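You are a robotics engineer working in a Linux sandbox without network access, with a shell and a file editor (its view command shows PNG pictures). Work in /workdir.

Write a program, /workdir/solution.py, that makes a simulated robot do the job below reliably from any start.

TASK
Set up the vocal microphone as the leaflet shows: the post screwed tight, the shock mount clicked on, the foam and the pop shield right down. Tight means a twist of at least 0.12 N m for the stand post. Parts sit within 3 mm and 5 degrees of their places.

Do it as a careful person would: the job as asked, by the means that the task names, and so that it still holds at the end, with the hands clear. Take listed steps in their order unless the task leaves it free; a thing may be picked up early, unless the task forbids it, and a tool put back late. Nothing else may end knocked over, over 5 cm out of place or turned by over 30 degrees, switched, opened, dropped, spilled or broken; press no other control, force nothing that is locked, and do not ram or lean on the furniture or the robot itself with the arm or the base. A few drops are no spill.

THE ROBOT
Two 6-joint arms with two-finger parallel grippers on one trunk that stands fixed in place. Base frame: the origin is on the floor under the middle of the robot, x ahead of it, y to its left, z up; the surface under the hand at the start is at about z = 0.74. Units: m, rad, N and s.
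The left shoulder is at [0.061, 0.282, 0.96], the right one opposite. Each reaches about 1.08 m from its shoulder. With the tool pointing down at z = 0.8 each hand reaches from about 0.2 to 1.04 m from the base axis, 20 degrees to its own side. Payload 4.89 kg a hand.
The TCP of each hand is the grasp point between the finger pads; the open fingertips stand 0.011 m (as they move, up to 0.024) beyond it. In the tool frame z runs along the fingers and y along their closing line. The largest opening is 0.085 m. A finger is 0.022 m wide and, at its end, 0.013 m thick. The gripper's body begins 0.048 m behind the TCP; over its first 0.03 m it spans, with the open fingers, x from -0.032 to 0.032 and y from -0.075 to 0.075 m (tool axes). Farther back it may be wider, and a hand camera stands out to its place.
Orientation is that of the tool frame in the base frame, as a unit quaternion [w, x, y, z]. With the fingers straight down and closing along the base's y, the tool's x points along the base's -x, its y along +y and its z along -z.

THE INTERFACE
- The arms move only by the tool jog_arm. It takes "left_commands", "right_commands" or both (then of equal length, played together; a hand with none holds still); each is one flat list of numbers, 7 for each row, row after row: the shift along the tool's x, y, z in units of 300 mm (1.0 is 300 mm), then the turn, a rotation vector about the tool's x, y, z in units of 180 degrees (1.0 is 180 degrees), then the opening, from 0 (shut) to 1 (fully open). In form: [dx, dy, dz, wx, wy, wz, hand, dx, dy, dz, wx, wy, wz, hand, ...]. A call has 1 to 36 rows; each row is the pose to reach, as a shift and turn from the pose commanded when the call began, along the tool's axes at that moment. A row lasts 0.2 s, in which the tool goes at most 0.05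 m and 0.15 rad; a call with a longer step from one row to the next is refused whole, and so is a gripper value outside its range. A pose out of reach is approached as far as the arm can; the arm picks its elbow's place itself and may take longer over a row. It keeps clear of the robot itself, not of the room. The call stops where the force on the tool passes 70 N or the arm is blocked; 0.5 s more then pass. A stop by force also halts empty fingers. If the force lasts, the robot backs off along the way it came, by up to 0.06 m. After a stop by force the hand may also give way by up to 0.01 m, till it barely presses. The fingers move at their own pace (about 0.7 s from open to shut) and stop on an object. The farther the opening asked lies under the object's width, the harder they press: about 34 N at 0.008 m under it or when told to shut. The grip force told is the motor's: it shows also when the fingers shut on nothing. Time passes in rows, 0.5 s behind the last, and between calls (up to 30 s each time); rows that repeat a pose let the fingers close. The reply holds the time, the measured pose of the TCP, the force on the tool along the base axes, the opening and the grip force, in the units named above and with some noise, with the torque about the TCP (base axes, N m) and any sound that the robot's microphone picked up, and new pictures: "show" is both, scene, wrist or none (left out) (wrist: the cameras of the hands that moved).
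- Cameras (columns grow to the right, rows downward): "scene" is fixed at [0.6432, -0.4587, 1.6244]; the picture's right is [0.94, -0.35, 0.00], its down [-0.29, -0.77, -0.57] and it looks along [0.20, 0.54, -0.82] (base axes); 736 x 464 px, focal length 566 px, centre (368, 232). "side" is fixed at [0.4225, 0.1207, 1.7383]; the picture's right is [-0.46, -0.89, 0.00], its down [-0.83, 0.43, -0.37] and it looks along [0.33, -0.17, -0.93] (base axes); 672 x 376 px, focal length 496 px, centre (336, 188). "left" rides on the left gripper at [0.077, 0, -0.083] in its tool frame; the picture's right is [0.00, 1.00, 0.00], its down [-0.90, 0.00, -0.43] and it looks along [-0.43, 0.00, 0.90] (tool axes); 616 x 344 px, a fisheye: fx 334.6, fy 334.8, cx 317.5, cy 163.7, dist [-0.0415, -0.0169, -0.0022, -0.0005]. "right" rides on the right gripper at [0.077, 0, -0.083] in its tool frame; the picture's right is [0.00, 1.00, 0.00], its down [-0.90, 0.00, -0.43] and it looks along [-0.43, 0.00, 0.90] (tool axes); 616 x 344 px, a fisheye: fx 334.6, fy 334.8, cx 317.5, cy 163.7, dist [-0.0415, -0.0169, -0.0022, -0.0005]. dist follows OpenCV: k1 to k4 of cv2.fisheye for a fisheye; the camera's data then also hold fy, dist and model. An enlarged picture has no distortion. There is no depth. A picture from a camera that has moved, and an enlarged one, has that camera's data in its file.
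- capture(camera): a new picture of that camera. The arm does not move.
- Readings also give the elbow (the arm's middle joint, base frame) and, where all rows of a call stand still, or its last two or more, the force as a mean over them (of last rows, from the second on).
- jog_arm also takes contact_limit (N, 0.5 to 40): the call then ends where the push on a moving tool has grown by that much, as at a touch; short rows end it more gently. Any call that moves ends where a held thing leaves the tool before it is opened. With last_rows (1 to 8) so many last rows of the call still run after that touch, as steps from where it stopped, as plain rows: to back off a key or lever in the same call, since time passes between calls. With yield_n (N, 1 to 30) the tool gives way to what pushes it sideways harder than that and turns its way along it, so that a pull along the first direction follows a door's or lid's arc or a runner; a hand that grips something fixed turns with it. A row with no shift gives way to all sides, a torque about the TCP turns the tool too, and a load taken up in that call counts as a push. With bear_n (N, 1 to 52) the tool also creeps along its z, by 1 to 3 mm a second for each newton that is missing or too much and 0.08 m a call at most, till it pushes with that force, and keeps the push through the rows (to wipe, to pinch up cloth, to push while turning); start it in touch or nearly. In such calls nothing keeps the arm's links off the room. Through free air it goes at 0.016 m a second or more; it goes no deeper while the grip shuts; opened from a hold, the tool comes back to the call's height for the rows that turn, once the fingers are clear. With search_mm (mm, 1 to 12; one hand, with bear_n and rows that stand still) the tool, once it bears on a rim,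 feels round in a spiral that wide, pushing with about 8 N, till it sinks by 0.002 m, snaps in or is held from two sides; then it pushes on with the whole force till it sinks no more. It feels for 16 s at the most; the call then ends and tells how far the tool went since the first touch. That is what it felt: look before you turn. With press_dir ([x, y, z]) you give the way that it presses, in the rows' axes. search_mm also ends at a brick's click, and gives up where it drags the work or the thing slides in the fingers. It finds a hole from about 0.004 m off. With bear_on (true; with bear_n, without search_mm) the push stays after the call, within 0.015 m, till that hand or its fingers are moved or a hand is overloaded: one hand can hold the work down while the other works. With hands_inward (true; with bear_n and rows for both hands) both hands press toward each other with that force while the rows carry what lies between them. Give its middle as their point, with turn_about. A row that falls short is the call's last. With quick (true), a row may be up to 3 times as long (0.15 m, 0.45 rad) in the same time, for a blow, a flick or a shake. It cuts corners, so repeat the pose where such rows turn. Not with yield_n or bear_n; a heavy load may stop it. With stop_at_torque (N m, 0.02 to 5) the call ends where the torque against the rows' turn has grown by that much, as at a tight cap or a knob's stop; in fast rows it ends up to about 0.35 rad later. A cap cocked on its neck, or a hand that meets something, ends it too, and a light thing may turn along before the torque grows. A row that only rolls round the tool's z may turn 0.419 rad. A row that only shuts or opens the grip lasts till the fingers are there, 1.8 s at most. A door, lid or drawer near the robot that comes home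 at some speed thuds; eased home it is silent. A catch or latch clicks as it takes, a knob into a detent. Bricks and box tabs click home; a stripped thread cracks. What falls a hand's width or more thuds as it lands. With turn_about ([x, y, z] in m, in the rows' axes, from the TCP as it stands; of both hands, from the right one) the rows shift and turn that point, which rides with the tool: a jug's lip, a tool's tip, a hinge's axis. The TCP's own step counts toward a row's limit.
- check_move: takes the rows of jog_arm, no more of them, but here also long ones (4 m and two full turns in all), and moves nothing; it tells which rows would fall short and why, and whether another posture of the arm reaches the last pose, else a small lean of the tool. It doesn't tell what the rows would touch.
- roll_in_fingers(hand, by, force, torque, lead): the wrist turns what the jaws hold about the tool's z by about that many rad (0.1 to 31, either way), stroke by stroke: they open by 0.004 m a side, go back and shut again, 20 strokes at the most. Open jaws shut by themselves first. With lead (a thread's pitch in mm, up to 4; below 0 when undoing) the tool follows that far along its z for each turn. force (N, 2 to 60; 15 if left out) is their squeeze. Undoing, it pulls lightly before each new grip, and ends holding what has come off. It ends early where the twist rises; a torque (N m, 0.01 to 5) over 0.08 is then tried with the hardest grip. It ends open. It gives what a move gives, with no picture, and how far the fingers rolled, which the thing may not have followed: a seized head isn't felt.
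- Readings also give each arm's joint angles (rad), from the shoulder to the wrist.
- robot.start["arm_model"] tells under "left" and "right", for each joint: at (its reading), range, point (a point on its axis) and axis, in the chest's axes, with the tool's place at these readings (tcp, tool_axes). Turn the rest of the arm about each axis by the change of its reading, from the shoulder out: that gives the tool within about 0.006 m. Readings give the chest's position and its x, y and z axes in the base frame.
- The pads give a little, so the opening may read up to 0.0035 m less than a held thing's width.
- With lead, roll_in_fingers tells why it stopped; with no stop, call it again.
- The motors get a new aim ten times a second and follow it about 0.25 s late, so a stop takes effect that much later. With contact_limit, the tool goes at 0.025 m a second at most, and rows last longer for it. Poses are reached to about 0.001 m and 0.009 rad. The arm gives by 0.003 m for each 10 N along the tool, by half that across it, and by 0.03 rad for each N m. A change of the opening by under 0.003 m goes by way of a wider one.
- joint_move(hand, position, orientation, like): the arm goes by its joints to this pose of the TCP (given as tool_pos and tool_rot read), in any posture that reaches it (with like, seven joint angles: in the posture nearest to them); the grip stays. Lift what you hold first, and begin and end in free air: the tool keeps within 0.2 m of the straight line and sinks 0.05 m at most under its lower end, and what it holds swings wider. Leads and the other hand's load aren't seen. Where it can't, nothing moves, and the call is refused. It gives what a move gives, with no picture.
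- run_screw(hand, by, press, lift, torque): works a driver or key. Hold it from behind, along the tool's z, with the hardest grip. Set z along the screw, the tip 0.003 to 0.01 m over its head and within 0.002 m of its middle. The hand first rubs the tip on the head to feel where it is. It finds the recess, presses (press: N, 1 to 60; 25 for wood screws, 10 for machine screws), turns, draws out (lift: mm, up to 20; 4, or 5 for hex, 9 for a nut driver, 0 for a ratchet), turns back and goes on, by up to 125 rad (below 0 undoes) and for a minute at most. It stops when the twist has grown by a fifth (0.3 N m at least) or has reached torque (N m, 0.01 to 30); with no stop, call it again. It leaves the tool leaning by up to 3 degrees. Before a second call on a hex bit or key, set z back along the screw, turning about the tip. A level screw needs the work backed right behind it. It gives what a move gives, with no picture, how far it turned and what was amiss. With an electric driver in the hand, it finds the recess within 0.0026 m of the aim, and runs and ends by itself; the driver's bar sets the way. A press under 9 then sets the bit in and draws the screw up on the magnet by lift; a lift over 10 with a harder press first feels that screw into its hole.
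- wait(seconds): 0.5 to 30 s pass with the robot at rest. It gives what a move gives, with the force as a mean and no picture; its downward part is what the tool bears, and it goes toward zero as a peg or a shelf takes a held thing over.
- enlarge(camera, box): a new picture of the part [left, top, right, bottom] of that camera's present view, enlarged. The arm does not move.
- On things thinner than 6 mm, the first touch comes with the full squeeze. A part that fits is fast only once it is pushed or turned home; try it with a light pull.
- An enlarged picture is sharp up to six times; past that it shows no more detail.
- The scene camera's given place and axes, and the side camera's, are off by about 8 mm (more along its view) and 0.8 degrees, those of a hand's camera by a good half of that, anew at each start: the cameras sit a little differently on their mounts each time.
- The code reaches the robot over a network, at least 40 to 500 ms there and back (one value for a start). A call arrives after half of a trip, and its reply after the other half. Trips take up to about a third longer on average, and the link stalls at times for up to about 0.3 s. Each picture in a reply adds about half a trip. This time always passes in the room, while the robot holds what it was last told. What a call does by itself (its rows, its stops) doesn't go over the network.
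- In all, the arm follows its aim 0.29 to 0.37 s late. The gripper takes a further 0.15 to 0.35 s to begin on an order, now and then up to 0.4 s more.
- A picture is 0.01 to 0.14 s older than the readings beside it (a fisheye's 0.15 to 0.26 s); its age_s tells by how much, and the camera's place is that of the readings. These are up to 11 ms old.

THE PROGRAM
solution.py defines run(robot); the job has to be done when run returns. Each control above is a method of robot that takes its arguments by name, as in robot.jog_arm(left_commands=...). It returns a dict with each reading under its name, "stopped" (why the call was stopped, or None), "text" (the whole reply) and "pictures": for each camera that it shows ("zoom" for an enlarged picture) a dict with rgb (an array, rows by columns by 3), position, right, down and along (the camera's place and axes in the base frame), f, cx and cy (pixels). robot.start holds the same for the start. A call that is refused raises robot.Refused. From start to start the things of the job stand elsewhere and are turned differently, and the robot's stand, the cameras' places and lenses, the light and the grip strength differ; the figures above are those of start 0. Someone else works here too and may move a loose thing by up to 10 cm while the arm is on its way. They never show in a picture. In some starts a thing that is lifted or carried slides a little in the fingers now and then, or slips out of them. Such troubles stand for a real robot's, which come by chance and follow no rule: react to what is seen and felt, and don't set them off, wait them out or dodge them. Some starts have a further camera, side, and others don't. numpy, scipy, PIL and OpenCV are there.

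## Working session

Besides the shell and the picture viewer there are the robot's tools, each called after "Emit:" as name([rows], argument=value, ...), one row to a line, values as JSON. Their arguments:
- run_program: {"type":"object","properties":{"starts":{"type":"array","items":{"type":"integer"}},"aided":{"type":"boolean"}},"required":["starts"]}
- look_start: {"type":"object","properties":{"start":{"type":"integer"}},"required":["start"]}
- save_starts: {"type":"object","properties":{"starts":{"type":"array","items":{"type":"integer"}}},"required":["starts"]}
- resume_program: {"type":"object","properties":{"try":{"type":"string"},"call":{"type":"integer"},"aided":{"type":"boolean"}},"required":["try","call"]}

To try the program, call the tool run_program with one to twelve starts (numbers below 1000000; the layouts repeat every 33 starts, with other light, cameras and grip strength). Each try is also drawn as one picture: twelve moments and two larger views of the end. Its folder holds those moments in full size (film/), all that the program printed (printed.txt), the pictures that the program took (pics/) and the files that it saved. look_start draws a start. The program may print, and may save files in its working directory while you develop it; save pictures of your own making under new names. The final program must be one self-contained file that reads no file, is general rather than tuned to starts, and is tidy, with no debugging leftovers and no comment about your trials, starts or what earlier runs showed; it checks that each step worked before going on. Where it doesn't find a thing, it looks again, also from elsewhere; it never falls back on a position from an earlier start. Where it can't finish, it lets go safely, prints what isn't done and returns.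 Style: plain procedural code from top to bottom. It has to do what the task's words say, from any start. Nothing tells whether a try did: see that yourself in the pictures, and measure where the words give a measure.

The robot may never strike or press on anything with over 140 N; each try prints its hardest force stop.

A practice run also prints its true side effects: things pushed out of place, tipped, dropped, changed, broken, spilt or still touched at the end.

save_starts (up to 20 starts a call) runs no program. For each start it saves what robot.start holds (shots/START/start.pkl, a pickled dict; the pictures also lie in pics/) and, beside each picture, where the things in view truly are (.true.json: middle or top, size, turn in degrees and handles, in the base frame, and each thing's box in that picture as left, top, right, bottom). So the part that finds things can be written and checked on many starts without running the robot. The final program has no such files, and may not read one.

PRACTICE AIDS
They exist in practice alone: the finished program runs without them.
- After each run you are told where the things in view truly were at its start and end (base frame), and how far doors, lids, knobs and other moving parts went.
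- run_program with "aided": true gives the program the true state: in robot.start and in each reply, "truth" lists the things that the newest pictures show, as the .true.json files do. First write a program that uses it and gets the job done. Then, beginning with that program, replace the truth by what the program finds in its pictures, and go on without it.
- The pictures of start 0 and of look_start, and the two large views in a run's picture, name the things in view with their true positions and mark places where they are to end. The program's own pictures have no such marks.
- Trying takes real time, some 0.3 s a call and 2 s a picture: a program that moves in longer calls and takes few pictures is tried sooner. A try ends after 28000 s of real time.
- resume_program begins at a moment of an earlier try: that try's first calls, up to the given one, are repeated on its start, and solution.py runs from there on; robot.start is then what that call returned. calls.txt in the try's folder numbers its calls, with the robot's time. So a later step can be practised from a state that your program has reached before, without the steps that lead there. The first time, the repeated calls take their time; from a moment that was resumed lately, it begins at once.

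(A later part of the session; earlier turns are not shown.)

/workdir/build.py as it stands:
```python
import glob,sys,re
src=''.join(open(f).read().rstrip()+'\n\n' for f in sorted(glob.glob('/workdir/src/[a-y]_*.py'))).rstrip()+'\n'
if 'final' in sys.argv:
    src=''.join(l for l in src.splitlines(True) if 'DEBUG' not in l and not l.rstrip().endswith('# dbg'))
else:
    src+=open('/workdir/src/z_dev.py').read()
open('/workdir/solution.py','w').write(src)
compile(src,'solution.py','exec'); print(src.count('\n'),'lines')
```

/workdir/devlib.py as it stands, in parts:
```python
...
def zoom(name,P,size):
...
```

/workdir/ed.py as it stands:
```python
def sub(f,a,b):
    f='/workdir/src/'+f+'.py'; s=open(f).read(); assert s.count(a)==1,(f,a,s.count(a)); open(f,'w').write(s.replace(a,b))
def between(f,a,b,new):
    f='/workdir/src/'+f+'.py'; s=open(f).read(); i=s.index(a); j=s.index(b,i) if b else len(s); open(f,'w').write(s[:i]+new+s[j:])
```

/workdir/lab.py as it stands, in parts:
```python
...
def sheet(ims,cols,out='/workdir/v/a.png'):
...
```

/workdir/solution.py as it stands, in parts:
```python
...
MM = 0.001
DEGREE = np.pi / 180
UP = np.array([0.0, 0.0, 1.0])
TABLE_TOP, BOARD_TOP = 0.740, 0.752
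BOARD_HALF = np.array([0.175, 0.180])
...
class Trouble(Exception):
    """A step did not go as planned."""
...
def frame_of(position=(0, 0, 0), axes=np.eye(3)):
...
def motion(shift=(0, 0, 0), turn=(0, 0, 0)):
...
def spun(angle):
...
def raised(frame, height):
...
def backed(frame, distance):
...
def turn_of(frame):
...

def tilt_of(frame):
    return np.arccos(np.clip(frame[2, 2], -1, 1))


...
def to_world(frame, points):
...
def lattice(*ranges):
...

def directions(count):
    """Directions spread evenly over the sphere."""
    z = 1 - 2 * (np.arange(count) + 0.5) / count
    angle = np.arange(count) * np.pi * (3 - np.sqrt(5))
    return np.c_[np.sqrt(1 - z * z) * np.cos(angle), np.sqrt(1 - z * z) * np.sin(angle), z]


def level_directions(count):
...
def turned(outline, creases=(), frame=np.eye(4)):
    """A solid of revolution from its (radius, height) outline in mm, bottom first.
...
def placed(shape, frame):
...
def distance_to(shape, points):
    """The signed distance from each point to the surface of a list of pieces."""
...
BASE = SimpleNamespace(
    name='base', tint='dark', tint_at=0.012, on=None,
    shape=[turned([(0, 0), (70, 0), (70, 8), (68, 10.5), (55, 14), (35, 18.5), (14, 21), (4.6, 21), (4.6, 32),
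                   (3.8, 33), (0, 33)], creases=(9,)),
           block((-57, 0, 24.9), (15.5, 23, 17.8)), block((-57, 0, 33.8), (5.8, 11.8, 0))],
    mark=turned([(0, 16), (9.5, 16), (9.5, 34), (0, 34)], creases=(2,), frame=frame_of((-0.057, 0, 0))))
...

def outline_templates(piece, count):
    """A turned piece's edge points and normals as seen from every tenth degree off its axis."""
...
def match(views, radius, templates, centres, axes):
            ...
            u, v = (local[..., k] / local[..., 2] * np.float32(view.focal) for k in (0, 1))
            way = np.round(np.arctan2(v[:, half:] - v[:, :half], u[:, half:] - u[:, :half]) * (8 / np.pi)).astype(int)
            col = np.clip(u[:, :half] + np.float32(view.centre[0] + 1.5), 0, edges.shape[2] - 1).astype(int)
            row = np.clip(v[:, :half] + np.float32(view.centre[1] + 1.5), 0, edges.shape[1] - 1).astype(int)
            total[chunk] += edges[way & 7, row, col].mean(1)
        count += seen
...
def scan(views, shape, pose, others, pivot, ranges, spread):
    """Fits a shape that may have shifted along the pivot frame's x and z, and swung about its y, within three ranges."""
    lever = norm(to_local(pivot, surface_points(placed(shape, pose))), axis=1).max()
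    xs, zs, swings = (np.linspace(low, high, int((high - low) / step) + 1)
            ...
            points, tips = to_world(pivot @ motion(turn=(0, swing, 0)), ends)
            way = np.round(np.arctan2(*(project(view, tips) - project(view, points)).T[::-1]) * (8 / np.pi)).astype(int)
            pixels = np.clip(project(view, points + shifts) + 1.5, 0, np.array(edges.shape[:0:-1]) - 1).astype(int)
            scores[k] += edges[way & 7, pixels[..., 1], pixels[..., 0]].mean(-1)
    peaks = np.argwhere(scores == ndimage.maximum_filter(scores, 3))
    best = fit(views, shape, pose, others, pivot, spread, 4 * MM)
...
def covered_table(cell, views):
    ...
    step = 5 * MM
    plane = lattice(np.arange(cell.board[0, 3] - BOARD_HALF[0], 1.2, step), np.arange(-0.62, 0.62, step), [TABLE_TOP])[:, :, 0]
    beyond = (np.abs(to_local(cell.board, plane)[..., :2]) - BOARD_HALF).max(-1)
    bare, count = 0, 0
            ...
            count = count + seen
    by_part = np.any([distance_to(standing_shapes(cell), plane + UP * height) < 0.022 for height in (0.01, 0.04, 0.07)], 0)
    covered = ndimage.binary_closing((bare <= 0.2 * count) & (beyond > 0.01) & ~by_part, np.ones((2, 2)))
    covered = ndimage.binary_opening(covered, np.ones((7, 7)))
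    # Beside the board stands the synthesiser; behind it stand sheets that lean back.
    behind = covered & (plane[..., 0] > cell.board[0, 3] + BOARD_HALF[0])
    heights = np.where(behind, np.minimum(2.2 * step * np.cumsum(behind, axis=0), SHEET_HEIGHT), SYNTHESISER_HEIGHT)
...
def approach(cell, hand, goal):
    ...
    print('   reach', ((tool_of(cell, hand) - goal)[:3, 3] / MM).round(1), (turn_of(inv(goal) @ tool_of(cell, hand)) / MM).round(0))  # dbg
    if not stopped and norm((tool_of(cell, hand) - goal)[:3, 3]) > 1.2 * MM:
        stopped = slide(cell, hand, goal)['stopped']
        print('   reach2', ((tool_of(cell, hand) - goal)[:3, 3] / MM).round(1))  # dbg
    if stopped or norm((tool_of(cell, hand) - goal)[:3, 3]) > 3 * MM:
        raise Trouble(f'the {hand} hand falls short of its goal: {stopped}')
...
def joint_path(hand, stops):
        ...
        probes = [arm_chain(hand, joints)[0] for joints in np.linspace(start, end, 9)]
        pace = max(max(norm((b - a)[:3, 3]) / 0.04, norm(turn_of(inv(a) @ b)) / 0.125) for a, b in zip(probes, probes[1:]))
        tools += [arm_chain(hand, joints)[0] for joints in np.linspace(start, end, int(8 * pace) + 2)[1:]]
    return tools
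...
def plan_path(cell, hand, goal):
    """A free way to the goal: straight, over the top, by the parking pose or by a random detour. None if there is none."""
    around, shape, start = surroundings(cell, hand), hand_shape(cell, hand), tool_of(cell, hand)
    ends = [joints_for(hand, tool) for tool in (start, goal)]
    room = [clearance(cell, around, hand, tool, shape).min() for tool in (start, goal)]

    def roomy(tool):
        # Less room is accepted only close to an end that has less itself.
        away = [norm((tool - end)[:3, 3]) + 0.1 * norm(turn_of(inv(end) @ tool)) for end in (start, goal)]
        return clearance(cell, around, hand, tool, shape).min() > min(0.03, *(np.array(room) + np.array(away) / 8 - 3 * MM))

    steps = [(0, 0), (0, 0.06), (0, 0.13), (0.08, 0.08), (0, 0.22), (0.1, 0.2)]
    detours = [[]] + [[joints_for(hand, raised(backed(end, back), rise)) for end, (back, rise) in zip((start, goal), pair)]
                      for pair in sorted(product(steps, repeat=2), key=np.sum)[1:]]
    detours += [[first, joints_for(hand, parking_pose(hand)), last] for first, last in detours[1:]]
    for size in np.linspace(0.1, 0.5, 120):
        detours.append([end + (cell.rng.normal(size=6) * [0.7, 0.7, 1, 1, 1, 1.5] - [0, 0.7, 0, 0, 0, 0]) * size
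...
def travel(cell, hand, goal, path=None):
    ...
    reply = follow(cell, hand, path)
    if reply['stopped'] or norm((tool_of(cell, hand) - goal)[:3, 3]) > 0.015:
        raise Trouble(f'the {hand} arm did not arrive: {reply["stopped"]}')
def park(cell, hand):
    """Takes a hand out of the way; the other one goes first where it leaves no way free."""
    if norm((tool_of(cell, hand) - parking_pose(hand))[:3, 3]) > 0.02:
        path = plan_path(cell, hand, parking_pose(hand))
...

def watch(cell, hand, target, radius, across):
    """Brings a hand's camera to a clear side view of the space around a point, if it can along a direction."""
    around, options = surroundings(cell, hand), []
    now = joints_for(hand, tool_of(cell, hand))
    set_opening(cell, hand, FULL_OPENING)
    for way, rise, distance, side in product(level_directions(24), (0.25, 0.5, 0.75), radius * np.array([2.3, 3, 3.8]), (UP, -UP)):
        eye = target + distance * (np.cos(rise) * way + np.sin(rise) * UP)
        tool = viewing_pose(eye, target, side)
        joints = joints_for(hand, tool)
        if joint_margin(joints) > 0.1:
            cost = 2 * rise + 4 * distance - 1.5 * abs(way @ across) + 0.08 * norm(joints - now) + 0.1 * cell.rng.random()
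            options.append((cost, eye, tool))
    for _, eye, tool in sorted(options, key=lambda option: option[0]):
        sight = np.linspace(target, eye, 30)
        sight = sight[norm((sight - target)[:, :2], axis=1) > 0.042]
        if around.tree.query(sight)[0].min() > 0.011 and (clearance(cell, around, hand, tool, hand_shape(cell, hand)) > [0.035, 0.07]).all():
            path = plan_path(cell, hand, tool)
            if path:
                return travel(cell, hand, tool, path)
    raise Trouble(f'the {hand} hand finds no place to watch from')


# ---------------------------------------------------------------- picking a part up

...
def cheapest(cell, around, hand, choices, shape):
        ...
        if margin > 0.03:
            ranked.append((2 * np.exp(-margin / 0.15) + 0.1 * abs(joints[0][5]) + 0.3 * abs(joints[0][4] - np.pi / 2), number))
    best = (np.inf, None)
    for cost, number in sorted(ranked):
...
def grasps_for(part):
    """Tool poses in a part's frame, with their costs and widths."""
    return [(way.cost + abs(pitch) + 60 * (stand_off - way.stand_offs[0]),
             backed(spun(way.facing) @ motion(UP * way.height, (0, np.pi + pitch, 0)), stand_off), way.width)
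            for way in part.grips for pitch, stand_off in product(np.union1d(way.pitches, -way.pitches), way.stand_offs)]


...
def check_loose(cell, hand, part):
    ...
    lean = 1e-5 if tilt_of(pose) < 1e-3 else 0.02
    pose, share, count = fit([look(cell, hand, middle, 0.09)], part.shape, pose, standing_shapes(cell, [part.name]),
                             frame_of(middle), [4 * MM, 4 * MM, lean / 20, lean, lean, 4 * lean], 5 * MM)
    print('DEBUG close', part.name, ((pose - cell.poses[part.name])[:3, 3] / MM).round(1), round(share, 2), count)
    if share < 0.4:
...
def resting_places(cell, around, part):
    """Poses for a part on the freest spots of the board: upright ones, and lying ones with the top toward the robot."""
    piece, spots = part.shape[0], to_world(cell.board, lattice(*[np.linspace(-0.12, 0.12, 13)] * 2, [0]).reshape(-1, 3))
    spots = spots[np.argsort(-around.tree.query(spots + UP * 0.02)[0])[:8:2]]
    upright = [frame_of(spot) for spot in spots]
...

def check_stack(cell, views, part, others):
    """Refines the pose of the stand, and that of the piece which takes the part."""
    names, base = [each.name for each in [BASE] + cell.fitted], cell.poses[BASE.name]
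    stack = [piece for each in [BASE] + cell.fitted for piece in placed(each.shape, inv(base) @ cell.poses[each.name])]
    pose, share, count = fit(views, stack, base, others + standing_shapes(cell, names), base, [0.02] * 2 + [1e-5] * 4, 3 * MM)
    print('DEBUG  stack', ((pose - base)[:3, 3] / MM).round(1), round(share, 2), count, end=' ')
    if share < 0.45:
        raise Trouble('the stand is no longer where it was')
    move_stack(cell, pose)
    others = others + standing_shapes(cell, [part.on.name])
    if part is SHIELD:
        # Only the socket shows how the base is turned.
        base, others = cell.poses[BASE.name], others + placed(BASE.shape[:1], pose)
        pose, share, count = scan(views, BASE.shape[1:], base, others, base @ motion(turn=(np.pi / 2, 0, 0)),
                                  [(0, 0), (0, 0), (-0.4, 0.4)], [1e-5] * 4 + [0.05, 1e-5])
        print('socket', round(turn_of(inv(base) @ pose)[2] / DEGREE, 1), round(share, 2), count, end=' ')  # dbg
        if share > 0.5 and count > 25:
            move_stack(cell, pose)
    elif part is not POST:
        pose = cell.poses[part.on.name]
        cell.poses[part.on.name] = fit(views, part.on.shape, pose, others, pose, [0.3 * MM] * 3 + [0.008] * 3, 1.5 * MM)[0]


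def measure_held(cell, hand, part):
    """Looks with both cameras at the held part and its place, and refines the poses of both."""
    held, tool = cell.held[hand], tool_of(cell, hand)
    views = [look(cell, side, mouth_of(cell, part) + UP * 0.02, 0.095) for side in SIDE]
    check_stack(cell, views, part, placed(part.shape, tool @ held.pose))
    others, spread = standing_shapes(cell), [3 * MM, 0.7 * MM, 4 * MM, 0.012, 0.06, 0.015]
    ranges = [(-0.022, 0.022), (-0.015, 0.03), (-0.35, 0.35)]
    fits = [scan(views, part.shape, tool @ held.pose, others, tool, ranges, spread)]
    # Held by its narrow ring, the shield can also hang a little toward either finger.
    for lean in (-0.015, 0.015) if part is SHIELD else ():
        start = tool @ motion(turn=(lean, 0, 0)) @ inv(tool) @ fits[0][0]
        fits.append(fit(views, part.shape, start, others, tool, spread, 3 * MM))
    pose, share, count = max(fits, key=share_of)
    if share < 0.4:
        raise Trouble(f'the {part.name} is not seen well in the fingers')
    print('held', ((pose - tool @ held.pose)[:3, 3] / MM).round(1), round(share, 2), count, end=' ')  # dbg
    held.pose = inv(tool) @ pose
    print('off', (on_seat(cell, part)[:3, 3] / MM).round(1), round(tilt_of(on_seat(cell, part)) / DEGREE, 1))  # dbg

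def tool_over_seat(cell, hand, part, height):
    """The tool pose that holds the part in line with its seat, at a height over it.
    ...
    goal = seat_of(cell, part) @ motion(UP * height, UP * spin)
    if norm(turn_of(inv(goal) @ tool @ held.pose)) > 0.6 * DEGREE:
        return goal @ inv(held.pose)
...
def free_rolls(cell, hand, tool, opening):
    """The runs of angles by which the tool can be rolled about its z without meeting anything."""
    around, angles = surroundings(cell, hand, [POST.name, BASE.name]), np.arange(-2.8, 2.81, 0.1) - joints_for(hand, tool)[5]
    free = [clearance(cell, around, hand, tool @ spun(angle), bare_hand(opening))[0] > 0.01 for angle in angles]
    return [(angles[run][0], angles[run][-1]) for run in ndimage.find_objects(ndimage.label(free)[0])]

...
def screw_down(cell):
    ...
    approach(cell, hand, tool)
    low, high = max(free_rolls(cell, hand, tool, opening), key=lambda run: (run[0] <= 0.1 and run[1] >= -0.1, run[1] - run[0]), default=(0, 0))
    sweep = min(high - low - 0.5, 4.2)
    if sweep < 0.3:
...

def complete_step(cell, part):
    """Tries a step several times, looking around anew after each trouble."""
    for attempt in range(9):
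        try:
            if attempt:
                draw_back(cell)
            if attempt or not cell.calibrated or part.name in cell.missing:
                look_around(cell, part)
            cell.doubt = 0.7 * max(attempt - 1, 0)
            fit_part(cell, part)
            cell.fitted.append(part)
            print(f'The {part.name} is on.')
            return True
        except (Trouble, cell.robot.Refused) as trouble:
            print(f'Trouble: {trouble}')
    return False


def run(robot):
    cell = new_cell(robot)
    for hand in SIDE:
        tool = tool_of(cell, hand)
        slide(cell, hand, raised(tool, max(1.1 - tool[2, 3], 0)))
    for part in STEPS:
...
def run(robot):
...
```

```bash
cd /workdir && python - <<'E'
from ed import *
sub('a_head',"""-1)



def directions""","""-1)


def directions""")
sub('f_search','''    """Fits a shape that may have shifted along the pivot frame's x and z, and swung about its y, within three ranges."""
''','''    """Fits a shape that may have shifted along the pivot frame's x and z and swung about its y,
    each within its range."""
''')
sub('f_search',"""            way = np.round(np.arctan2(*(project(view, tips) - project(view, points)).T[::-1]) * (8 / np.pi)).astype(int)
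            pixels = np.clip(project(view, points + shifts) + 1.5, 0, np.array(edges.shape[:0:-1]) - 1).astype(int)
            scores[k] += edges[way & 7, pixels[..., 1], pixels[..., 0]].mean(-1)
""","""            way = edge_way(*(project(view, tips) - project(view, points)).T)
            pixels = np.clip(project(view, points + shifts) + 1.5, 0, np.array(edges.shape[:0:-1]) - 1).astype(int)
            scores[k] += edges[way, pixels[..., 1], pixels[..., 0]].mean(-1)
""")
sub('f_search',"""            way = np.round(np.arctan2(v[:, half:] - v[:, :half], u[:, half:] - u[:, :half]) * (8 / np.pi)).astype(int)
""","""            way = edge_way(u[:, half:] - u[:, :half], v[:, half:] - v[:, :half])
""")
sub('f_search',"edges[way & 7, row, col]","edges[way, row, col]")
sub('f_search',"def outline_templates(",'''def edge_way(right, down):
    """Which of the eight directions an edge with this normal in the picture has."""
    return np.round(np.arctan2(down, right) * (8 / np.pi)).astype(int) & 7


def outline_templates(''')
sub('g_clutter',"""    plane = lattice(np.arange(cell.board[0, 3] - BOARD_HALF[0], 1.2, step), np.arange(-0.62, 0.62, step), [TABLE_TOP])[:, :, 0]
""","""    front, back = cell.board[0, 3] - BOARD_HALF[0], cell.board[0, 3] + BOARD_HALF[0]
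    plane = lattice(np.arange(front, 1.2, step), np.arange(-0.62, 0.62, step), [TABLE_TOP])[:, :, 0]
""")
sub('g_clutter',"(plane[..., 0] > cell.board[0, 3] + BOARD_HALF[0])","(plane[..., 0] > back)")
sub('g_clutter',"""    by_part = np.any([distance_to(standing_shapes(cell), plane + UP * height) < 0.022 for height in (0.01, 0.04, 0.07)], 0)
""","""    by_part = np.any([distance_to(standing_shapes(cell), plane + UP * z) < 0.022 for z in (0.01, 0.04, 0.07)], axis=0)
""")
sub('h_move',"""        pace = max(max(norm((b - a)[:3, 3]) / 0.04, norm(turn_of(inv(a) @ b)) / 0.125) for a, b in zip(probes, probes[1:]))
""","""        pace = max(max(apart(a, b) / 0.04, angle_between(a, b) / 0.125) for a, b in zip(probes, probes[1:]))
""")
sub('a_head',"def tilt_of(frame):",'''def apart(a, b):
    return norm(a[:3, 3] - b[:3, 3])


def angle_between(a, b):
    return norm(turn_of(inv(a) @ b))


def tilt_of(frame):''')
sub('h_move',"if not stopped and norm((tool_of(cell, hand) - goal)[:3, 3]) > 1.2 * MM:","if not stopped and apart(tool_of(cell, hand), goal) > 1.2 * MM:")
sub('h_move',"if stopped or norm((tool_of(cell, hand) - goal)[:3, 3]) > 3 * MM:","if stopped or apart(tool_of(cell, hand), goal) > 3 * MM:")
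sub('h_move',"or norm((tool_of(cell, hand) - goal)[:3, 3]) > 0.015:","or apart(tool_of(cell, hand), goal) > 0.015:")
sub('h_move',"if norm((tool_of(cell, hand) - parking_pose(hand))[:3, 3]) > 0.02:","if apart(tool_of(cell, hand), parking_pose(hand)) > 0.02:")
sub('h_move','''    """A free way to the goal: straight, over the top, by the parking pose or by a random detour. None if there is none."""
''','''    """A free way to the goal, or None: straight, over the top, by the parking pose or by a random detour."""
''')
sub('h_move',"""    room = [clearance(cell, around, hand, tool, shape).min() for tool in (start, goal)]
""","""    room = np.array([clearance(cell, around, hand, tool, shape).min() for tool in (start, goal)])
""")
sub('h_move',"""        away = [norm((tool - end)[:3, 3]) + 0.1 * norm(turn_of(inv(end) @ tool)) for end in (start, goal)]
        return clearance(cell, around, hand, tool, shape).min() > min(0.03, *(np.array(room) + np.array(away) / 8 - 3 * MM))
""","""        away = np.array([apart(end, tool) + 0.1 * angle_between(end, tool) for end in (start, goal)])
        return clearance(cell, around, hand, tool, shape).min() > min(0.03, *(room + away / 8 - 3 * MM))
""")
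sub('h_move',"""    detours = [[]] + [[joints_for(hand, raised(backed(end, back), rise)) for end, (back, rise) in zip((start, goal), pair)]
                      for pair in sorted(product(steps, repeat=2), key=np.sum)[1:]]
    detours += [[first, joints_for(hand, parking_pose(hand)), last] for first, last in detours[1:]]
""","""    overs = [[joints_for(hand, raised(backed(end, back), rise)) for end, (back, rise) in zip((start, goal), pair)]
             for pair in sorted(product(steps, repeat=2), key=np.sum)[1:]]
    detours = [[]] + overs + [[first, joints_for(hand, parking_pose(hand)), last] for first, last in overs]
""")
between('i_look',"def watch(",None,'''def watch(cell, hand, target, radius, across):
    """Brings a hand's camera to a clear side view of the space around a point, if it can along a direction."""
    around, options = surroundings(cell, hand), []
    now = joints_for(hand, tool_of(cell, hand))
    set_opening(cell, hand, FULL_OPENING)
    distances = radius * np.array([2.3, 3, 3.8])
    for way, rise, distance, side in product(level_directions(24), (0.25, 0.5, 0.75), distances, (UP, -UP)):
        eye = target + distance * (np.cos(rise) * way + np.sin(rise) * UP)
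        tool = viewing_pose(eye, target, side)
        joints = joints_for(hand, tool)
        if joint_margin(joints) > 0.1:
            cost = 2 * rise + 4 * distance - 1.5 * abs(way @ across) + 0.08 * norm(joints - now)
            options.append((cost + 0.1 * cell.rng.random(), eye, tool))
    for _, eye, tool in sorted(options, key=lambda option: option[0]):
        sight = np.linspace(target, eye, 30)
        clear = around.tree.query(sight[norm((sight - target)[:, :2], axis=1) > 0.042])[0].min() > 0.011
        if clear and (clearance(cell, around, hand, tool, hand_shape(cell, hand)) > [0.035, 0.07]).all():
            path = plan_path(cell, hand, tool)
            if path:
                travel(cell, hand, tool, path)
                return
    raise Trouble(f'the {hand} hand finds no place to watch from')
''')
sub('j_grasp',"""            ranked.append((2 * np.exp(-margin / 0.15) + 0.1 * abs(joints[0][5]) + 0.3 * abs(joints[0][4] - np.pi / 2), number))
""","""            yaw, roll = joints[0][4:]
            ranked.append((2 * np.exp(-margin / 0.15) + 0.1 * abs(roll) + 0.3 * abs(yaw - np.pi / 2), number))
""")
sub('j_grasp',"""    return [(way.cost + abs(pitch) + 60 * (stand_off - way.stand_offs[0]),
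             backed(spun(way.facing) @ motion(UP * way.height, (0, np.pi + pitch, 0)), stand_off), way.width)
            for way in part.grips for pitch, stand_off in product(np.union1d(way.pitches, -way.pitches), way.stand_offs)]
""","""    grasps = []
    for way in part.grips:
        for pitch, stand_off in product(np.union1d(way.pitches, -way.pitches), way.stand_offs):
            tool = backed(spun(way.facing) @ motion(UP * way.height, (0, np.pi + pitch, 0)), stand_off)
            grasps.append((way.cost + abs(pitch) + 60 * (stand_off - way.stand_offs[0]), tool, way.width))
    return grasps
""")
sub('j_grasp','''    """Poses for a part on the freest spots of the board: upright ones, and lying ones with the top toward the robot."""
    piece, spots = part.shape[0], to_world(cell.board, lattice(*[np.linspace(-0.12, 0.12, 13)] * 2, [0]).reshape(-1, 3))
''','''    """Poses for a part on the freest spots of the board: upright, and lying with the top toward the robot."""
    piece = part.shape[0]
    spots = to_world(cell.board, lattice(*[np.linspace(-0.12, 0.12, 13)] * 2, [0]).reshape(-1, 3))
''')
sub('j_grasp',"pose, share, count = fit([look(cell, hand, middle, 0.09)], part.shape, pose, standing_shapes(cell, [part.name]),\n                             frame_of(middle),","pose, share, _ = fit([look(cell, hand, middle, 0.09)], part.shape, pose, standing_shapes(cell, [part.name]),\n                         frame_of(middle),")
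sub('j_grasp',".round(1), round(share, 2), count)",".round(1), round(share, 2), _)")
between('k_mate',"def check_stack","def tool_over_seat",'''def check_stack(cell, views, part, others):
    """Refines the pose of the stand, and that of the piece which takes the part."""
    stacked, base = [BASE] + cell.fitted, cell.poses[BASE.name]
    stack = [piece for each in stacked for piece in placed(each.shape, inv(base) @ cell.poses[each.name])]
    loose = standing_shapes(cell, [each.name for each in stacked])
    pose, share, _ = fit(views, stack, base, others + loose, base, [0.02] * 2 + [1e-5] * 4, 3 * MM)
    print('DEBUG  stack', ((pose - base)[:3, 3] / MM).round(1), round(share, 2), _, end=' ')
    if share < 0.45:
        raise Trouble('the stand is no longer where it was')
    move_stack(cell, pose)
    pose, others = cell.poses[part.on.name], others + standing_shapes(cell, [part.on.name])
    if part is SHIELD:
        # Only the socket shows how the base is turned.
        pivot, others = pose @ motion(turn=(np.pi / 2, 0, 0)), others + placed(BASE.shape[:1], pose)
        pose, share, count = scan(views, BASE.shape[1:], pose, others, pivot,
                                  [(0, 0), (0, 0), (-0.4, 0.4)], [1e-5] * 4 + [0.05, 1e-5])
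        print('socket', round(turn_of(inv(base) @ pose)[2] / DEGREE, 1), round(share, 2), count, end=' ')  # dbg
        if share > 0.5 and count > 25:
            move_stack(cell, pose)
    elif part is not POST:
        spread = [0.3 * MM] * 3 + [0.008] * 3
        cell.poses[part.on.name] = fit(views, part.on.shape, pose, others, pose, spread, 1.5 * MM)[0]


def measure_held(cell, hand, part):
    """Looks with both cameras at the held part and its place, and refines the poses of both."""
    held, tool = cell.held[hand], tool_of(cell, hand)
    views = [look(cell, side, mouth_of(cell, part) + UP * 0.02, 0.095) for side in SIDE]
    check_stack(cell, views, part, placed(part.shape, tool @ held.pose))
    others, spread = standing_shapes(cell), [3 * MM, 0.7 * MM, 4 * MM, 0.012, 0.06, 0.015]
    ranges = [(-0.022, 0.022), (-0.015, 0.03), (-0.35, 0.35)]
    fits = [scan(views, part.shape, tool @ held.pose, others, tool, ranges, spread)]
    # Held by its narrow ring, the shield can also hang a little toward either finger.
    for lean in (-0.015, 0.015) if part is SHIELD else ():
        start = tool @ motion(turn=(lean, 0, 0)) @ inv(tool) @ fits[0][0]
        fits.append(fit(views, part.shape, start, others, tool, spread, 3 * MM))
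    pose, share, _ = max(fits, key=share_of)
    if share < 0.4:
        raise Trouble(f'the {part.name} is not seen well in the fingers')
    print('held', ((pose - tool @ held.pose)[:3, 3] / MM).round(1), round(share, 2), _, end=' ')  # dbg
    held.pose = inv(tool) @ pose
    print('off', (on_seat(cell, part)[:3, 3] / MM).round(1), round(tilt_of(on_seat(cell, part)) / DEGREE, 1))  # dbg


''')
sub('k_mate',"if norm(turn_of(inv(goal) @ tool @ held.pose)) > 0.6 * DEGREE:","if angle_between(goal, tool @ held.pose) > 0.6 * DEGREE:")
sub('k_mate',"""    around, angles = surroundings(cell, hand, [POST.name, BASE.name]), np.arange(-2.8, 2.81, 0.1) - joints_for(hand, tool)[5]
""","""    around = surroundings(cell, hand, [POST.name, BASE.name])
    angles = np.arange(-2.8, 2.81, 0.1) - joints_for(hand, tool)[5]
""")
sub('k_mate',"""    low, high = max(free_rolls(cell, hand, tool, opening), key=lambda run: (run[0] <= 0.1 and run[1] >= -0.1, run[1] - run[0]), default=(0, 0))
""","""    low, high = max(free_rolls(cell, hand, tool, opening), default=(0, 0),
                    key=lambda span: (span[0] <= 0.1 and span[1] >= -0.1, span[1] - span[0]))
""")
sub('k_mate','''    """The runs of angles by which''','''    """The spans of angles by which''')
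sub('k_mate',"[(angles[run][0], angles[run][-1]) for run in ndimage","[(angles[span][0], angles[span][-1]) for span in ndimage")
between('m_run',"def complete_step","def run(",'''def complete_step(cell, part):
    """Tries a step several times, looking around anew after each trouble; tells whether it is done."""
    vain_searches = 0
    for attempt in range(9):
        try:
            if attempt:
                draw_back(cell)
            if attempt or not cell.calibrated or part.name in cell.missing:
                look_around(cell, part)
            cell.doubt = 0.7 * max(attempt - 1, 0)
            fit_part(cell, part)
            cell.fitted.append(part)
            print(f'The {part.name} is on.')
            return True
        except (Trouble, cell.robot.Refused) as trouble:
            print(f'Trouble: {trouble}')
            vain_searches += part.name in cell.missing
            if vain_searches == 3:
                break
    return False


''')
E
python build.py final; awk 'length>120{print FILENAME":"FNR": "length}' solution.py; grep -n -B1 "^# -----" solution.py | head -60; python build.py
```

```text
1599 lines
29-
30:# ---------------------------------------------------------------- frames
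--
103-
104:# ---------------------------------------------------------------- shapes
--
217-
218:# ---------------------------------------------------------------- the parts
--
274-
275:# ---------------------------------------------------------------- the arms
--
349-
350:# ---------------------------------------------------------------- pictures
--
391-
392:# ---------------------------------------------------------------- calibration on the board
--
488-
489:# ---------------------------------------------------------------- fitting a shape to pictures
--
553-
554:# ---------------------------------------------------------------- searching for a part
--
718-
719:# ---------------------------------------------------------------- other things on the table
--
788-
789:# ---------------------------------------------------------------- what stands where
--
847-
848:# ---------------------------------------------------------------- moving
--
959-
960:# ---------------------------------------------------------------- looking
--
1102-
1103:# ---------------------------------------------------------------- picking a part up
--
1257-
1258:# ---------------------------------------------------------------- putting a part on
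--
1417-
1418:# ---------------------------------------------------------------- screwing the post down
--
1492-
1493:# ---------------------------------------------------------------- the job
1637 lines
```

```bash
cd /workdir && python - <<'E'
s=open('build.py').read()
s=s.replace("src=''.join(open(f).read().rstrip()+'\\n\\n' for f","src=''.join(open(f).read().strip()+'\\n\\n\\n' for f")
open('build.py','w').write(s)
E
cat build.py; python build.py; rm -rf runs/030_start{137,140,150,155}/pics; df -h /workdir | tail -1
```

```text
import glob,sys,re
src=''.join(open(f).read().strip()+'\n\n\n' for f in sorted(glob.glob('/workdir/src/[a-y]_*.py'))).rstrip()+'\n'
if 'final' in sys.argv:
    src=''.join(l for l in src.splitlines(True) if 'DEBUG' not in l and not l.rstrip().endswith('# dbg'))
else:
    src+=open('/workdir/src/z_dev.py').read()
open('/workdir/solution.py','w').write(src)
compile(src,'solution.py','exec'); print(src.count('\n'),'lines')
1637 lines
/dev/vda        252G  2.0G   80G   3% /
```

Emit:
run_program(starts=[213,215,216,217,218,221])

```text
start 213: the program ran to its end; ended at 729 s after 246 calls; force stops 0; side effects: none; picture: runs/031_start213/film.png
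truly, at the start (base frame, m): round stand base middle [0.767, 0.127, 0.769], turned 104.0 degrees; vocal microphone middle [0.882, -0.071, 0.814], turned -35.0 degrees; foam windscreen middle [0.947, 0.036, 0.786], turned -164.0 degrees; pop shield middle [0.85, 0.251, 0.864], turned -90.0 degrees; stand post middle [0.667, -0.103, 0.778], turned -151.0 degrees; shock mount middle [0.769, -0.046, 0.778], turned -109.0 degrees; synthesiser tuning knob middle [0.775, -0.237, 0.803], turned to -0.0 degrees (shut -135.0, open 135.0); synthesiser speed knob middle [0.775, -0.309, 0.803], turned to -0.0 degrees (shut -135.0, open 135.0); desk synthesiser middle [0.723, -0.345, 0.769], turned -90.0 degrees; synthesiser brightness knob middle [0.775, -0.381, 0.803], turned to -0.0 degrees (shut -135.0, open 135.0); synthesiser loudness knob middle [0.775, -0.453, 0.803], turned to -0.0 degrees (shut -135.0, open 135.0)
truly, at the end (base frame, m): round stand base middle [0.769, 0.128, 0.769], turned 104.0 degrees; vocal microphone middle [0.768, 0.129, 0.92], turned -21.0 degrees; foam windscreen middle [0.768, 0.129, 0.962], turned 179.0 degrees; pop shield middle [0.782, 0.075, 0.88], turned -76.0 degrees; stand post middle [0.769, 0.128, 0.811], turned -40.0 degrees; shock mount middle [0.769, 0.128, 0.859], turned -95.0 degrees
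truly, parts that move: synthesiser tuning knob turns from -135 (shut) to 135 (open) degrees: -0 at the start, -0 to -0 on the way, -0 at the end; synthesiser speed knob turns from -135 (shut) to 135 (open) degrees: -0 at the start, -0 to -0 on the way, -0 at the end; synthesiser brightness knob turns from -135 (shut) to 135 (open) degrees: -0 at the start, -0 to -0 on the way, -0 at the end; synthesiser loudness knob turns from -135 (shut) to 135 (open) degrees: -0 at the start, -0 to -0 on the way, -0 at the end
Trouble: the foam is no longer where it was
real 1188 s

start 215: the program ran to its end; ended at 626 s after 216 calls; force stops 0; side effects: none; picture: runs/031_start215/film.png
truly, at the start (base frame, m): round stand base middle [0.709, 0.054, 0.769], turned 95.0 degrees; vocal microphone middle [0.883, -0.028, 0.814], turned 6.0 degrees; foam windscreen middle [0.893, 0.113, 0.786], turned 35.0 degrees; pop shield middle [0.8, 0.201, 0.864], turned -90.0 degrees; stand post middle [0.619, -0.161, 0.778], turned 165.0 degrees; shock mount middle [0.69, -0.145, 0.766], turned 125.0 degrees; synthesiser tuning knob middle [0.725, -0.287, 0.803], turned to -0.0 degrees (shut -135.0, open 135.0); synthesiser speed knob middle [0.725, -0.359, 0.803], turned to -0.0 degrees (shut -135.0, open 135.0); desk synthesiser middle [0.673, -0.395, 0.769], turned -90.0 degrees; synthesiser brightness knob middle [0.725, -0.431, 0.803], turned to -0.0 degrees (shut -135.0, open 135.0); microphone work board middle [0.74, 0.055, 0.757], turned -90.0 degrees; blue patch plug middle [0.826, -0.237, 0.746], turned -90.0 degrees; synthesiser loudness knob middle [0.725, -0.503, 0.803], turned to -0.0 degrees (shut -135.0, open 135.0); blue patch plug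 middle [0.826, -0.203, 0.746], turned -90.0 degrees; purple patch plug middle [0.826, -0.273, 0.746], turned -90.0 degrees; purple patch plug middle [0.826, -0.307, 0.746], turned -90.0 degrees
truly, at the end (base frame, m): round stand base middle [0.709, 0.054, 0.769], turned 95.0 degrees; vocal microphone middle [0.708, 0.055, 0.92], turned 11.0 degrees; foam windscreen middle [0.707, 0.055, 0.962], turned -5.0 degrees; pop shield middle [0.714, -0.004, 0.88], turned -85.0 degrees; stand post middle [0.709, 0.054, 0.811], turned 132.0 degrees; shock mount middle [0.709, 0.054, 0.859], turned 146.0 degrees
truly, parts that move: synthesiser tuning knob turns from -135 (shut) to 135 (open) degrees: -0 at the start, -0 to -0 on the way, -0 at the end; synthesiser speed knob turns from -135 (shut) to 135 (open) degrees: -0 at the start, -0 to -0 on the way, -0 at the end; synthesiser brightness knob turns from -135 (shut) to 135 (open) degrees: -0 at the start, -0 to -0 on the way, -0 at the end; synthesiser loudness knob turns from -135 (shut) to 135 (open) degrees: -0 at the start, -0 to -0 on the way, -0 at the end
real 1130 s

start 216: the program ran to its end; ended at 616 s after 233 calls; force stops 0; side effects: none; picture: runs/031_start216/film.png
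truly, at the start (base frame, m): round stand base middle [0.636, 0.094, 0.769], turned 79.0 degrees; vocal microphone middle [0.891, -0.032, 0.814], turned 152.0 degrees; foam windscreen middle [0.887, 0.119, 0.786], turned -143.0 degrees; pop shield middle [0.788, 0.188, 0.864], turned -86.0 degrees; stand post middle [0.671, -0.213, 0.778], turned -51.0 degrees; shock mount middle [0.708, -0.112, 0.778], turned -21.0 degrees; synthesiser tuning knob middle [0.725, -0.337, 0.803], turned to -0.0 degrees (shut -135.0, open 135.0); synthesiser speed knob middle [0.725, -0.409, 0.803], turned to -0.0 degrees (shut -135.0, open 135.0); desk synthesiser middle [0.673, -0.445, 0.769], turned -90.0 degrees; blue patch plug middle [0.826, -0.253, 0.746], turned -90.0 degrees; synthesiser brightness knob middle [0.725, -0.481, 0.803], turned to -0.0 degrees (shut -135.0, open 135.0); blue patch plug middle [0.826, -0.287, 0.746], turned -90.0 degrees; purple patch plug middle [0.826, -0.323, 0.746], turned -90.0 degrees; microphone work board middle [0.74, 0.037, 0.757], turned -86.0 degrees; purple patch plug middle [0.826, -0.357, 0.746], turned -90.0 degrees; yellow patch plug middle [0.826, -0.393, 0.746], turned -90.0 degrees
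truly, at the end (base frame, m): round stand base middle [0.637, 0.093, 0.769], turned 78.0 degrees; vocal microphone middle [0.637, 0.093, 0.92], turned 171.0 degrees; foam windscreen middle [0.637, 0.093, 0.962], turned -153.0 degrees; pop shield middle [0.626, 0.037, 0.88], turned -103.0 degrees; stand post middle [0.637, 0.093, 0.811], turned -147.0 degrees; shock mount middle [0.637, 0.093, 0.859], turned 43.0 degrees
truly, parts that move: synthesiser tuning knob turns from -135 (shut) to 135 (open) degrees: -0 at the start, -0 to -0 on the way, -0 at the end; synthesiser speed knob turns from -135 (shut) to 135 (open) degrees: -0 at the start, -0 to -0 on the way, -0 at the end; synthesiser brightness knob turns from -135 (shut) to 135 (open) degrees: -0 at the start, -0 to -0 on the way, -0 at the end
real 1119 s

start 217: the program ran to its end; ended at 723 s after 261 calls; force stops 0; side effects: none; picture: runs/031_start217/film.png
truly, at the start (base frame, m): round stand base middle [0.625, 0.092, 0.769], turned -162.0 degrees; vocal microphone middle [0.815, -0.08, 0.814], turned -169.0 degrees; foam windscreen middle [0.788, 0.231, 0.774], turned -11.0 degrees; pop shield middle [0.8, 0.151, 0.864], turned -90.0 degrees; stand post middle [0.567, -0.062, 0.79], turned 35.0 degrees; shock mount middle [0.725, -0.168, 0.778], turned -83.0 degrees; synthesiser tuning knob middle [0.725, -0.337, 0.803], turned to -0.0 degrees (shut -135.0, open 135.0); microphone work board middle [0.74, 0.005, 0.757], turned -90.0 degrees; synthesiser speed knob middle [0.725, -0.409, 0.803], turned to -0.0 degrees (shut -135.0, open 135.0); desk synthesiser middle [0.673, -0.445, 0.769], turned -90.0 degrees; blue patch plug middle [0.826, -0.253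, 0.746], turned -90.0 degrees; blue patch plug middle [0.826, -0.287, 0.746], turned -90.0 degrees; red t-shirt middle [0.687, 0.671, 0.774]; purple patch plug middle [0.826, -0.323, 0.746], turned -90.0 degrees; synthesiser brightness knob middle [0.725, -0.481, 0.803], turned to -0.0 degrees (shut -135.0, open 135.0); purple patch plug middle [0.826, -0.357, 0.746], turned -90.0 degrees
truly, at the end (base frame, m): round stand base middle [0.624, 0.091, 0.769], turned -163.0 degrees; vocal microphone middle [0.624, 0.091, 0.92], turned -159.0 degrees; foam windscreen middle [0.625, 0.09, 0.962], turned 65.0 degrees; pop shield middle [0.681, 0.108, 0.88], turned -162.0 degrees; stand post middle [0.624, 0.091, 0.811], turned 37.0 degrees; shock mount middle [0.624, 0.091, 0.859], turned -50.0 degrees
truly, parts that move: synthesiser tuning knob turns from -135 (shut) to 135 (open) degrees: -0 at the start, -0 to -0 on the way, -0 at the end; synthesiser speed knob turns from -135 (shut) to 135 (open) degrees: -0 at the start, -0 to -0 on the way, -0 at the end; synthesiser brightness knob turns from -135 (shut) to 135 (open) degrees: -0 at the start, -0 to -0 on the way, -0 at the end
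Trouble: the foam is no longer where it was
real 1201 s

start 218: the program ran to its end; ended at 1988 s after 759 calls; force stops 0; side effects: none; picture: runs/031_start218/film.png
truly, at the start (base frame, m): round stand base middle [0.649, 0.099, 0.769], turned -16.0 degrees; vocal microphone middle [0.889, 0.028, 0.814], turned 71.0 degrees; foam windscreen middle [0.796, 0.307, 0.774], turned 35.0 degrees; pop shield middle [0.819, 0.245, 0.864], turned -91.0 degrees; stand post middle [0.567, -0.063, 0.778], turned -21.0 degrees; shock mount middle [0.729, -0.054, 0.778], turned 60.0 degrees; synthesiser tuning knob middle [0.725, -0.237, 0.803], turned to -0.0 degrees (shut -135.0, open 135.0); synthesiser speed knob middle [0.725, -0.309, 0.803], turned to -0.0 degrees (shut -135.0, open 135.0); desk synthesiser middle [0.673, -0.345, 0.769], turned -90.0 degrees; synthesiser brightness knob middle [0.725, -0.381, 0.803], turned to -0.0 degrees (shut -135.0, open 135.0); blue patch plug middle [0.826, -0.153, 0.746], turned -90.0 degrees; blue patch plug middle [0.826, -0.187, 0.746], turned -90.0 degrees; microphone work board middle [0.757, 0.098, 0.757], turned -91.0 degrees; purple patch plug middle [0.826, -0.223, 0.746], turned -90.0 degrees; red t-shirt middle [0.686, 0.772, 0.774]; synthesiser loudness knob middle [0.725, -0.453, 0.803], turned to -0.0 degrees (shut -135.0, open 135.0)
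truly, at the end (base frame, m): round stand base middle [0.649, 0.099, 0.769], turned -16.0 degrees; vocal microphone middle [0.889, 0.028, 0.814], turned 71.0 degrees; foam windscreen middle [0.796, 0.307, 0.774], turned 35.0 degrees; pop shield middle [0.819, 0.245, 0.864], turned -91.0 degrees; stand post middle [0.567, -0.063, 0.778], turned -21.0 degrees; shock mount middle [0.729, -0.054, 0.778], turned 60.0 degrees
truly, parts that move: synthesiser tuning knob turns from -135 (shut) to 135 (open) degrees: -0 at the start, -0 to -0 on the way, -0 at the end; synthesiser speed knob turns from -135 (shut) to 135 (open) degrees: -0 at the start, -0 to -0 on the way, -0 at the end; synthesiser brightness knob turns from -135 (shut) to 135 (open) degrees: -0 at the start, -0 to -0 on the way, -0 at the end; synthesiser loudness knob turns from -135 (shut) to 135 (open) degrees: -0 at the start, -0 to -0 on the way, -0 at the end
Trouble: could not find the board
Trouble: could not find the board
Trouble: could not find the board
Trouble: could not find the board
Trouble: could not find the board
Trouble: could not find the board
Trouble: could not find the board
Trouble: could not find the board
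Trouble: could not find the board
Not done: post, shock mount, microphone, foam, pop shield
real 2255 s

start 221: the program ran to its end; ended at 614 s after 216 calls; force stops 0; side effects: none; picture: runs/031_start221/film.png
truly, at the start (base frame, m): round stand base middle [0.638, 0.094, 0.769], turned 77.0 degrees; vocal microphone middle [0.91, -0.021, 0.814], turned 88.0 degrees; foam windscreen middle [0.817, 0.302, 0.774], turned -74.0 degrees; pop shield middle [0.798, 0.233, 0.864], turned -90.0 degrees; stand post middle [0.659, -0.069, 0.79], turned -79.0 degrees; shock mount middle [0.777, -0.026, 0.778], turned -109.0 degrees; synthesiser tuning knob middle [0.725, -0.237, 0.803], turned to -0.0 degrees (shut -135.0, open 135.0); synthesiser speed knob middle [0.725, -0.309, 0.803], turned to -0.0 degrees (shut -135.0, open 135.0); desk synthesiser middle [0.673, -0.345, 0.769], turned -90.0 degrees; microphone work board middle [0.739, 0.086, 0.757], turned -90.0 degrees; synthesiser brightness knob middle [0.725, -0.381, 0.803], turned to -0.0 degrees (shut -135.0, open 135.0); blue patch plug middle [0.826, -0.153, 0.746], turned -90.0 degrees; blue patch plug middle [0.826, -0.187, 0.746], turned -90.0 degrees; purple patch plug middle [0.826, -0.223, 0.746], turned -90.0 degrees; purple patch plug middle [0.826, -0.257, 0.746], turned -90.0 degrees; synthesiser loudness knob middle [0.725, -0.453, 0.803], turned to -0.0 degrees (shut -135.0, open 135.0)
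truly, at the end (base frame, m): round stand base middle [0.634, 0.096, 0.769], turned 76.0 degrees; vocal microphone middle [0.634, 0.097, 0.92], turned 105.0 degrees; foam windscreen middle [0.634, 0.098, 0.962], turned 3.0 degrees; pop shield middle [0.621, 0.041, 0.88], turned -103.0 degrees; stand post middle [0.634, 0.096, 0.811], turned -13.0 degrees; shock mount middle [0.634, 0.096, 0.859], turned -122.0 degrees
truly, parts that move: synthesiser tuning knob turns from -135 (shut) to 135 (open) degrees: -0 at the start, -0 to -0 on the way, -0 at the end; synthesiser speed knob turns from -135 (shut) to 135 (open) degrees: -0 at the start, -0 to -0 on the way, -0 at the end; synthesiser brightness knob turns from -135 (shut) to 135 (open) degrees: -0 at the start, -0 to -0 on the way, -0 at the end; synthesiser loudness knob turns from -135 (shut) to 135 (open) degrees: -0 at the start, -0 to -0 on the way, -0 at the end
real 1119 s
```

```bash
cd /workdir && python rep.py 031; grep -h -B2 -A8 "Trouble" runs/031_start213/log.txt runs/031_start217/log.txt | cut -c1-150; cat > t5.py <<'E'
from lab import *
fs=sorted(glob.glob('/workdir/runs/031_start218/pics/*zoom.png'))[:12]
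sheet([cv2.resize(np.array(Image.open(f).convert('RGB')),(380,380),interpolation=cv2.INTER_AREA) for f in fs],4)
E
python t5.py
```

```text
== 031_start213
 grasps post:l0/2.91 moun:l0/1.19 micr:r15/0.67 foam:r30/1.98 foam:r30/1.0 shie:l0/3.91
 pushed 6.3 0.1 -0.1 0.1 3. +2.9 | twist 0.177 | turn 21.8
 inspect post:5.3/0.1/0.83 post:0.4/0.1/0.86 moun:-0.3/0.3/0.82 micr:-0./0.2/0.88 foam:-0.1/0.2/0.92 shie:0.3/0.9/0.85
  [ 907  480] Trouble: the foam is no longer where it was
== 031_start215
 grasps post:r0/3.61 moun:r0/1.86 micr:r15/0.58 foam:r45/2.46 shie:l0/3.58
 pushed 6.4 0. 0.5 -0.1 0.1 | twist 0.175 | turn 22.8
 inspect post:5.5/0.1/0.82 post:0.4/0.0/0.84 moun:-0.1/0.2/0.87 micr:-0.1/0.2/0.86 foam:0./0.0/0.91 shie:-0.3/0.9/0.87
== 031_start216
 grasps post:r0/1.94 moun:l0/0.95 micr:r15/0.59 foam:r30/2.21 shie:l0/3.88
 pushed 10. 5.7 -0.4 -0.2 0.2 2.6 +2.2 | twist 0.182 | turn 23.3
 inspect post:5.8/0.1/0.83 post:0.4/0.1/0.8 moun:0./0.2/0.84 micr:-0.3/0.2/0.87 foam:0./0.2/0.95 shie:0.3/0.1/0.87
== 031_start217
 grasps post:r0/2.59 moun:r0/0.59 micr:r0/0.26 foam:l15/1.01 foam:l15/0.89 shie:l0/3.68
 pushed 6.3 -1.1 0.2 -0.2 0.2 | twist 0.155 | turn 23.1
 inspect post:5.5/0.1/0.87 post:0.3/0.2/0.83 moun:-0.1/0.1/0.82 micr:-0.2/0.1/0.85 foam:0.2/0.2/0.96 shie:-0.3/1.0/0.8
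   [ 786  418] held [ 0.6  1.2 -4.5] 0.85 226 off [-0.7 -4.2 61.8] 0.4
  [ 897  477] Trouble: the foam is no longer where it was
   [1153  677] held [  1.6   3.3 -10.5] 0.74 158 off [-2.7 -3.8 40.8] 0.6
== 031_start218
 grasps 
 pushed  | twist  | turn 
 inspect 
  [ 407  210] Trouble: could not find the board
  [ 719  434] Trouble: could not find the board
  [1009  651] Trouble: could not find the board
  [1256  873] Trouble: could not find the board
  [1437 1091] Trouble: could not find the board
  [1613 1300] Trouble: could not find the board
  [1812 1516] Trouble: could not find the board
  [2049 1762] Trouble: could not find the board
  [2255 1988] Trouble: could not find the board
  [2255 1988] Not done: post, shock mount, microphone, foam, pop shield
== 031_start221
 grasps post:l0/2.51 moun:r0/0.51 micr:r30/0.76 foam:l15/1.41 shie:l0/3.73
 pushed 6.8 -0.4 0.6 0.1 2.6 +2.4 | twist 0.177 | turn 22.2
 inspect post:5.6/0.2/0.81 post:0.4/0.0/0.83 moun:-0.3/0.2/0.82 micr:-0./0.3/0.88 foam:0.2/0.2/0.86 shie:0.4/0.2/0.87
[ 889  455] grasp foam right cost 1.98 pitch 30
[ 907  480] close foam [ 0.3 -0.5  0. ] 0.08 98
[ 907  480] Trouble: the foam is no longer where it was
[ 999  554] found base (array([0.769 , 0.1285, 0.752 ]), 0) 0.76 2614
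[1001  554] found pop shield (array([0.8506, 0.2495, 0.7522]), 2) 0.85 1582
[1029  554] found foam (array([0.8691, 0.0025, 0.752 ]), 0) 0.99 1040
[1037  554] grasp foam right cost 1.0 pitch 30
[1053  589] close foam [-0.2 -0.1 -0. ] 0.99 96
   reach [ 1.1 -0.9 -0.4] [-5.  0.  0.]
   reach2 [-0.5  0.7 -0.1]
[1078  611]  stack [-0.3 -0.2 -0. ] 0.87 366 held [0.2 0.1 1. ] 0.96 118 off [ 1.9 -1.  89.8] 0.4
--
[ 872  447] grasp foam left cost 1.01 pitch 15
[ 897  477] close foam [ 0.8  0.4 -0. ] 0.12 98
[ 897  477] Trouble: the foam is no longer where it was
[ 987  554] found base (array([0.6244, 0.0908, 0.752 ]), 0) 0.74 2428
[ 989  554] found pop shield (array([0.8002, 0.1491, 0.752 ]), 2) 0.88 2159
[1005  554] found foam (array([0.8612, 0.2362, 0.74  ]), 0) 0.98 778
[1016  554] grasp foam left cost 0.89 pitch 15
[1036  581] close foam [-0.7 -0.1 -0. ] 0.97 102
   reach [ 0.8 -1.  -1.8] [-0. -2. -3.]
   reach2 [0.4 0.4 0.2]
[1082  606]  stack [ 0.2 -0.3 -0. ] 0.89 455 held [1.6 0.1 0. ] 0.95 134 off [-3.7  1.1 90.4] 0.3
```

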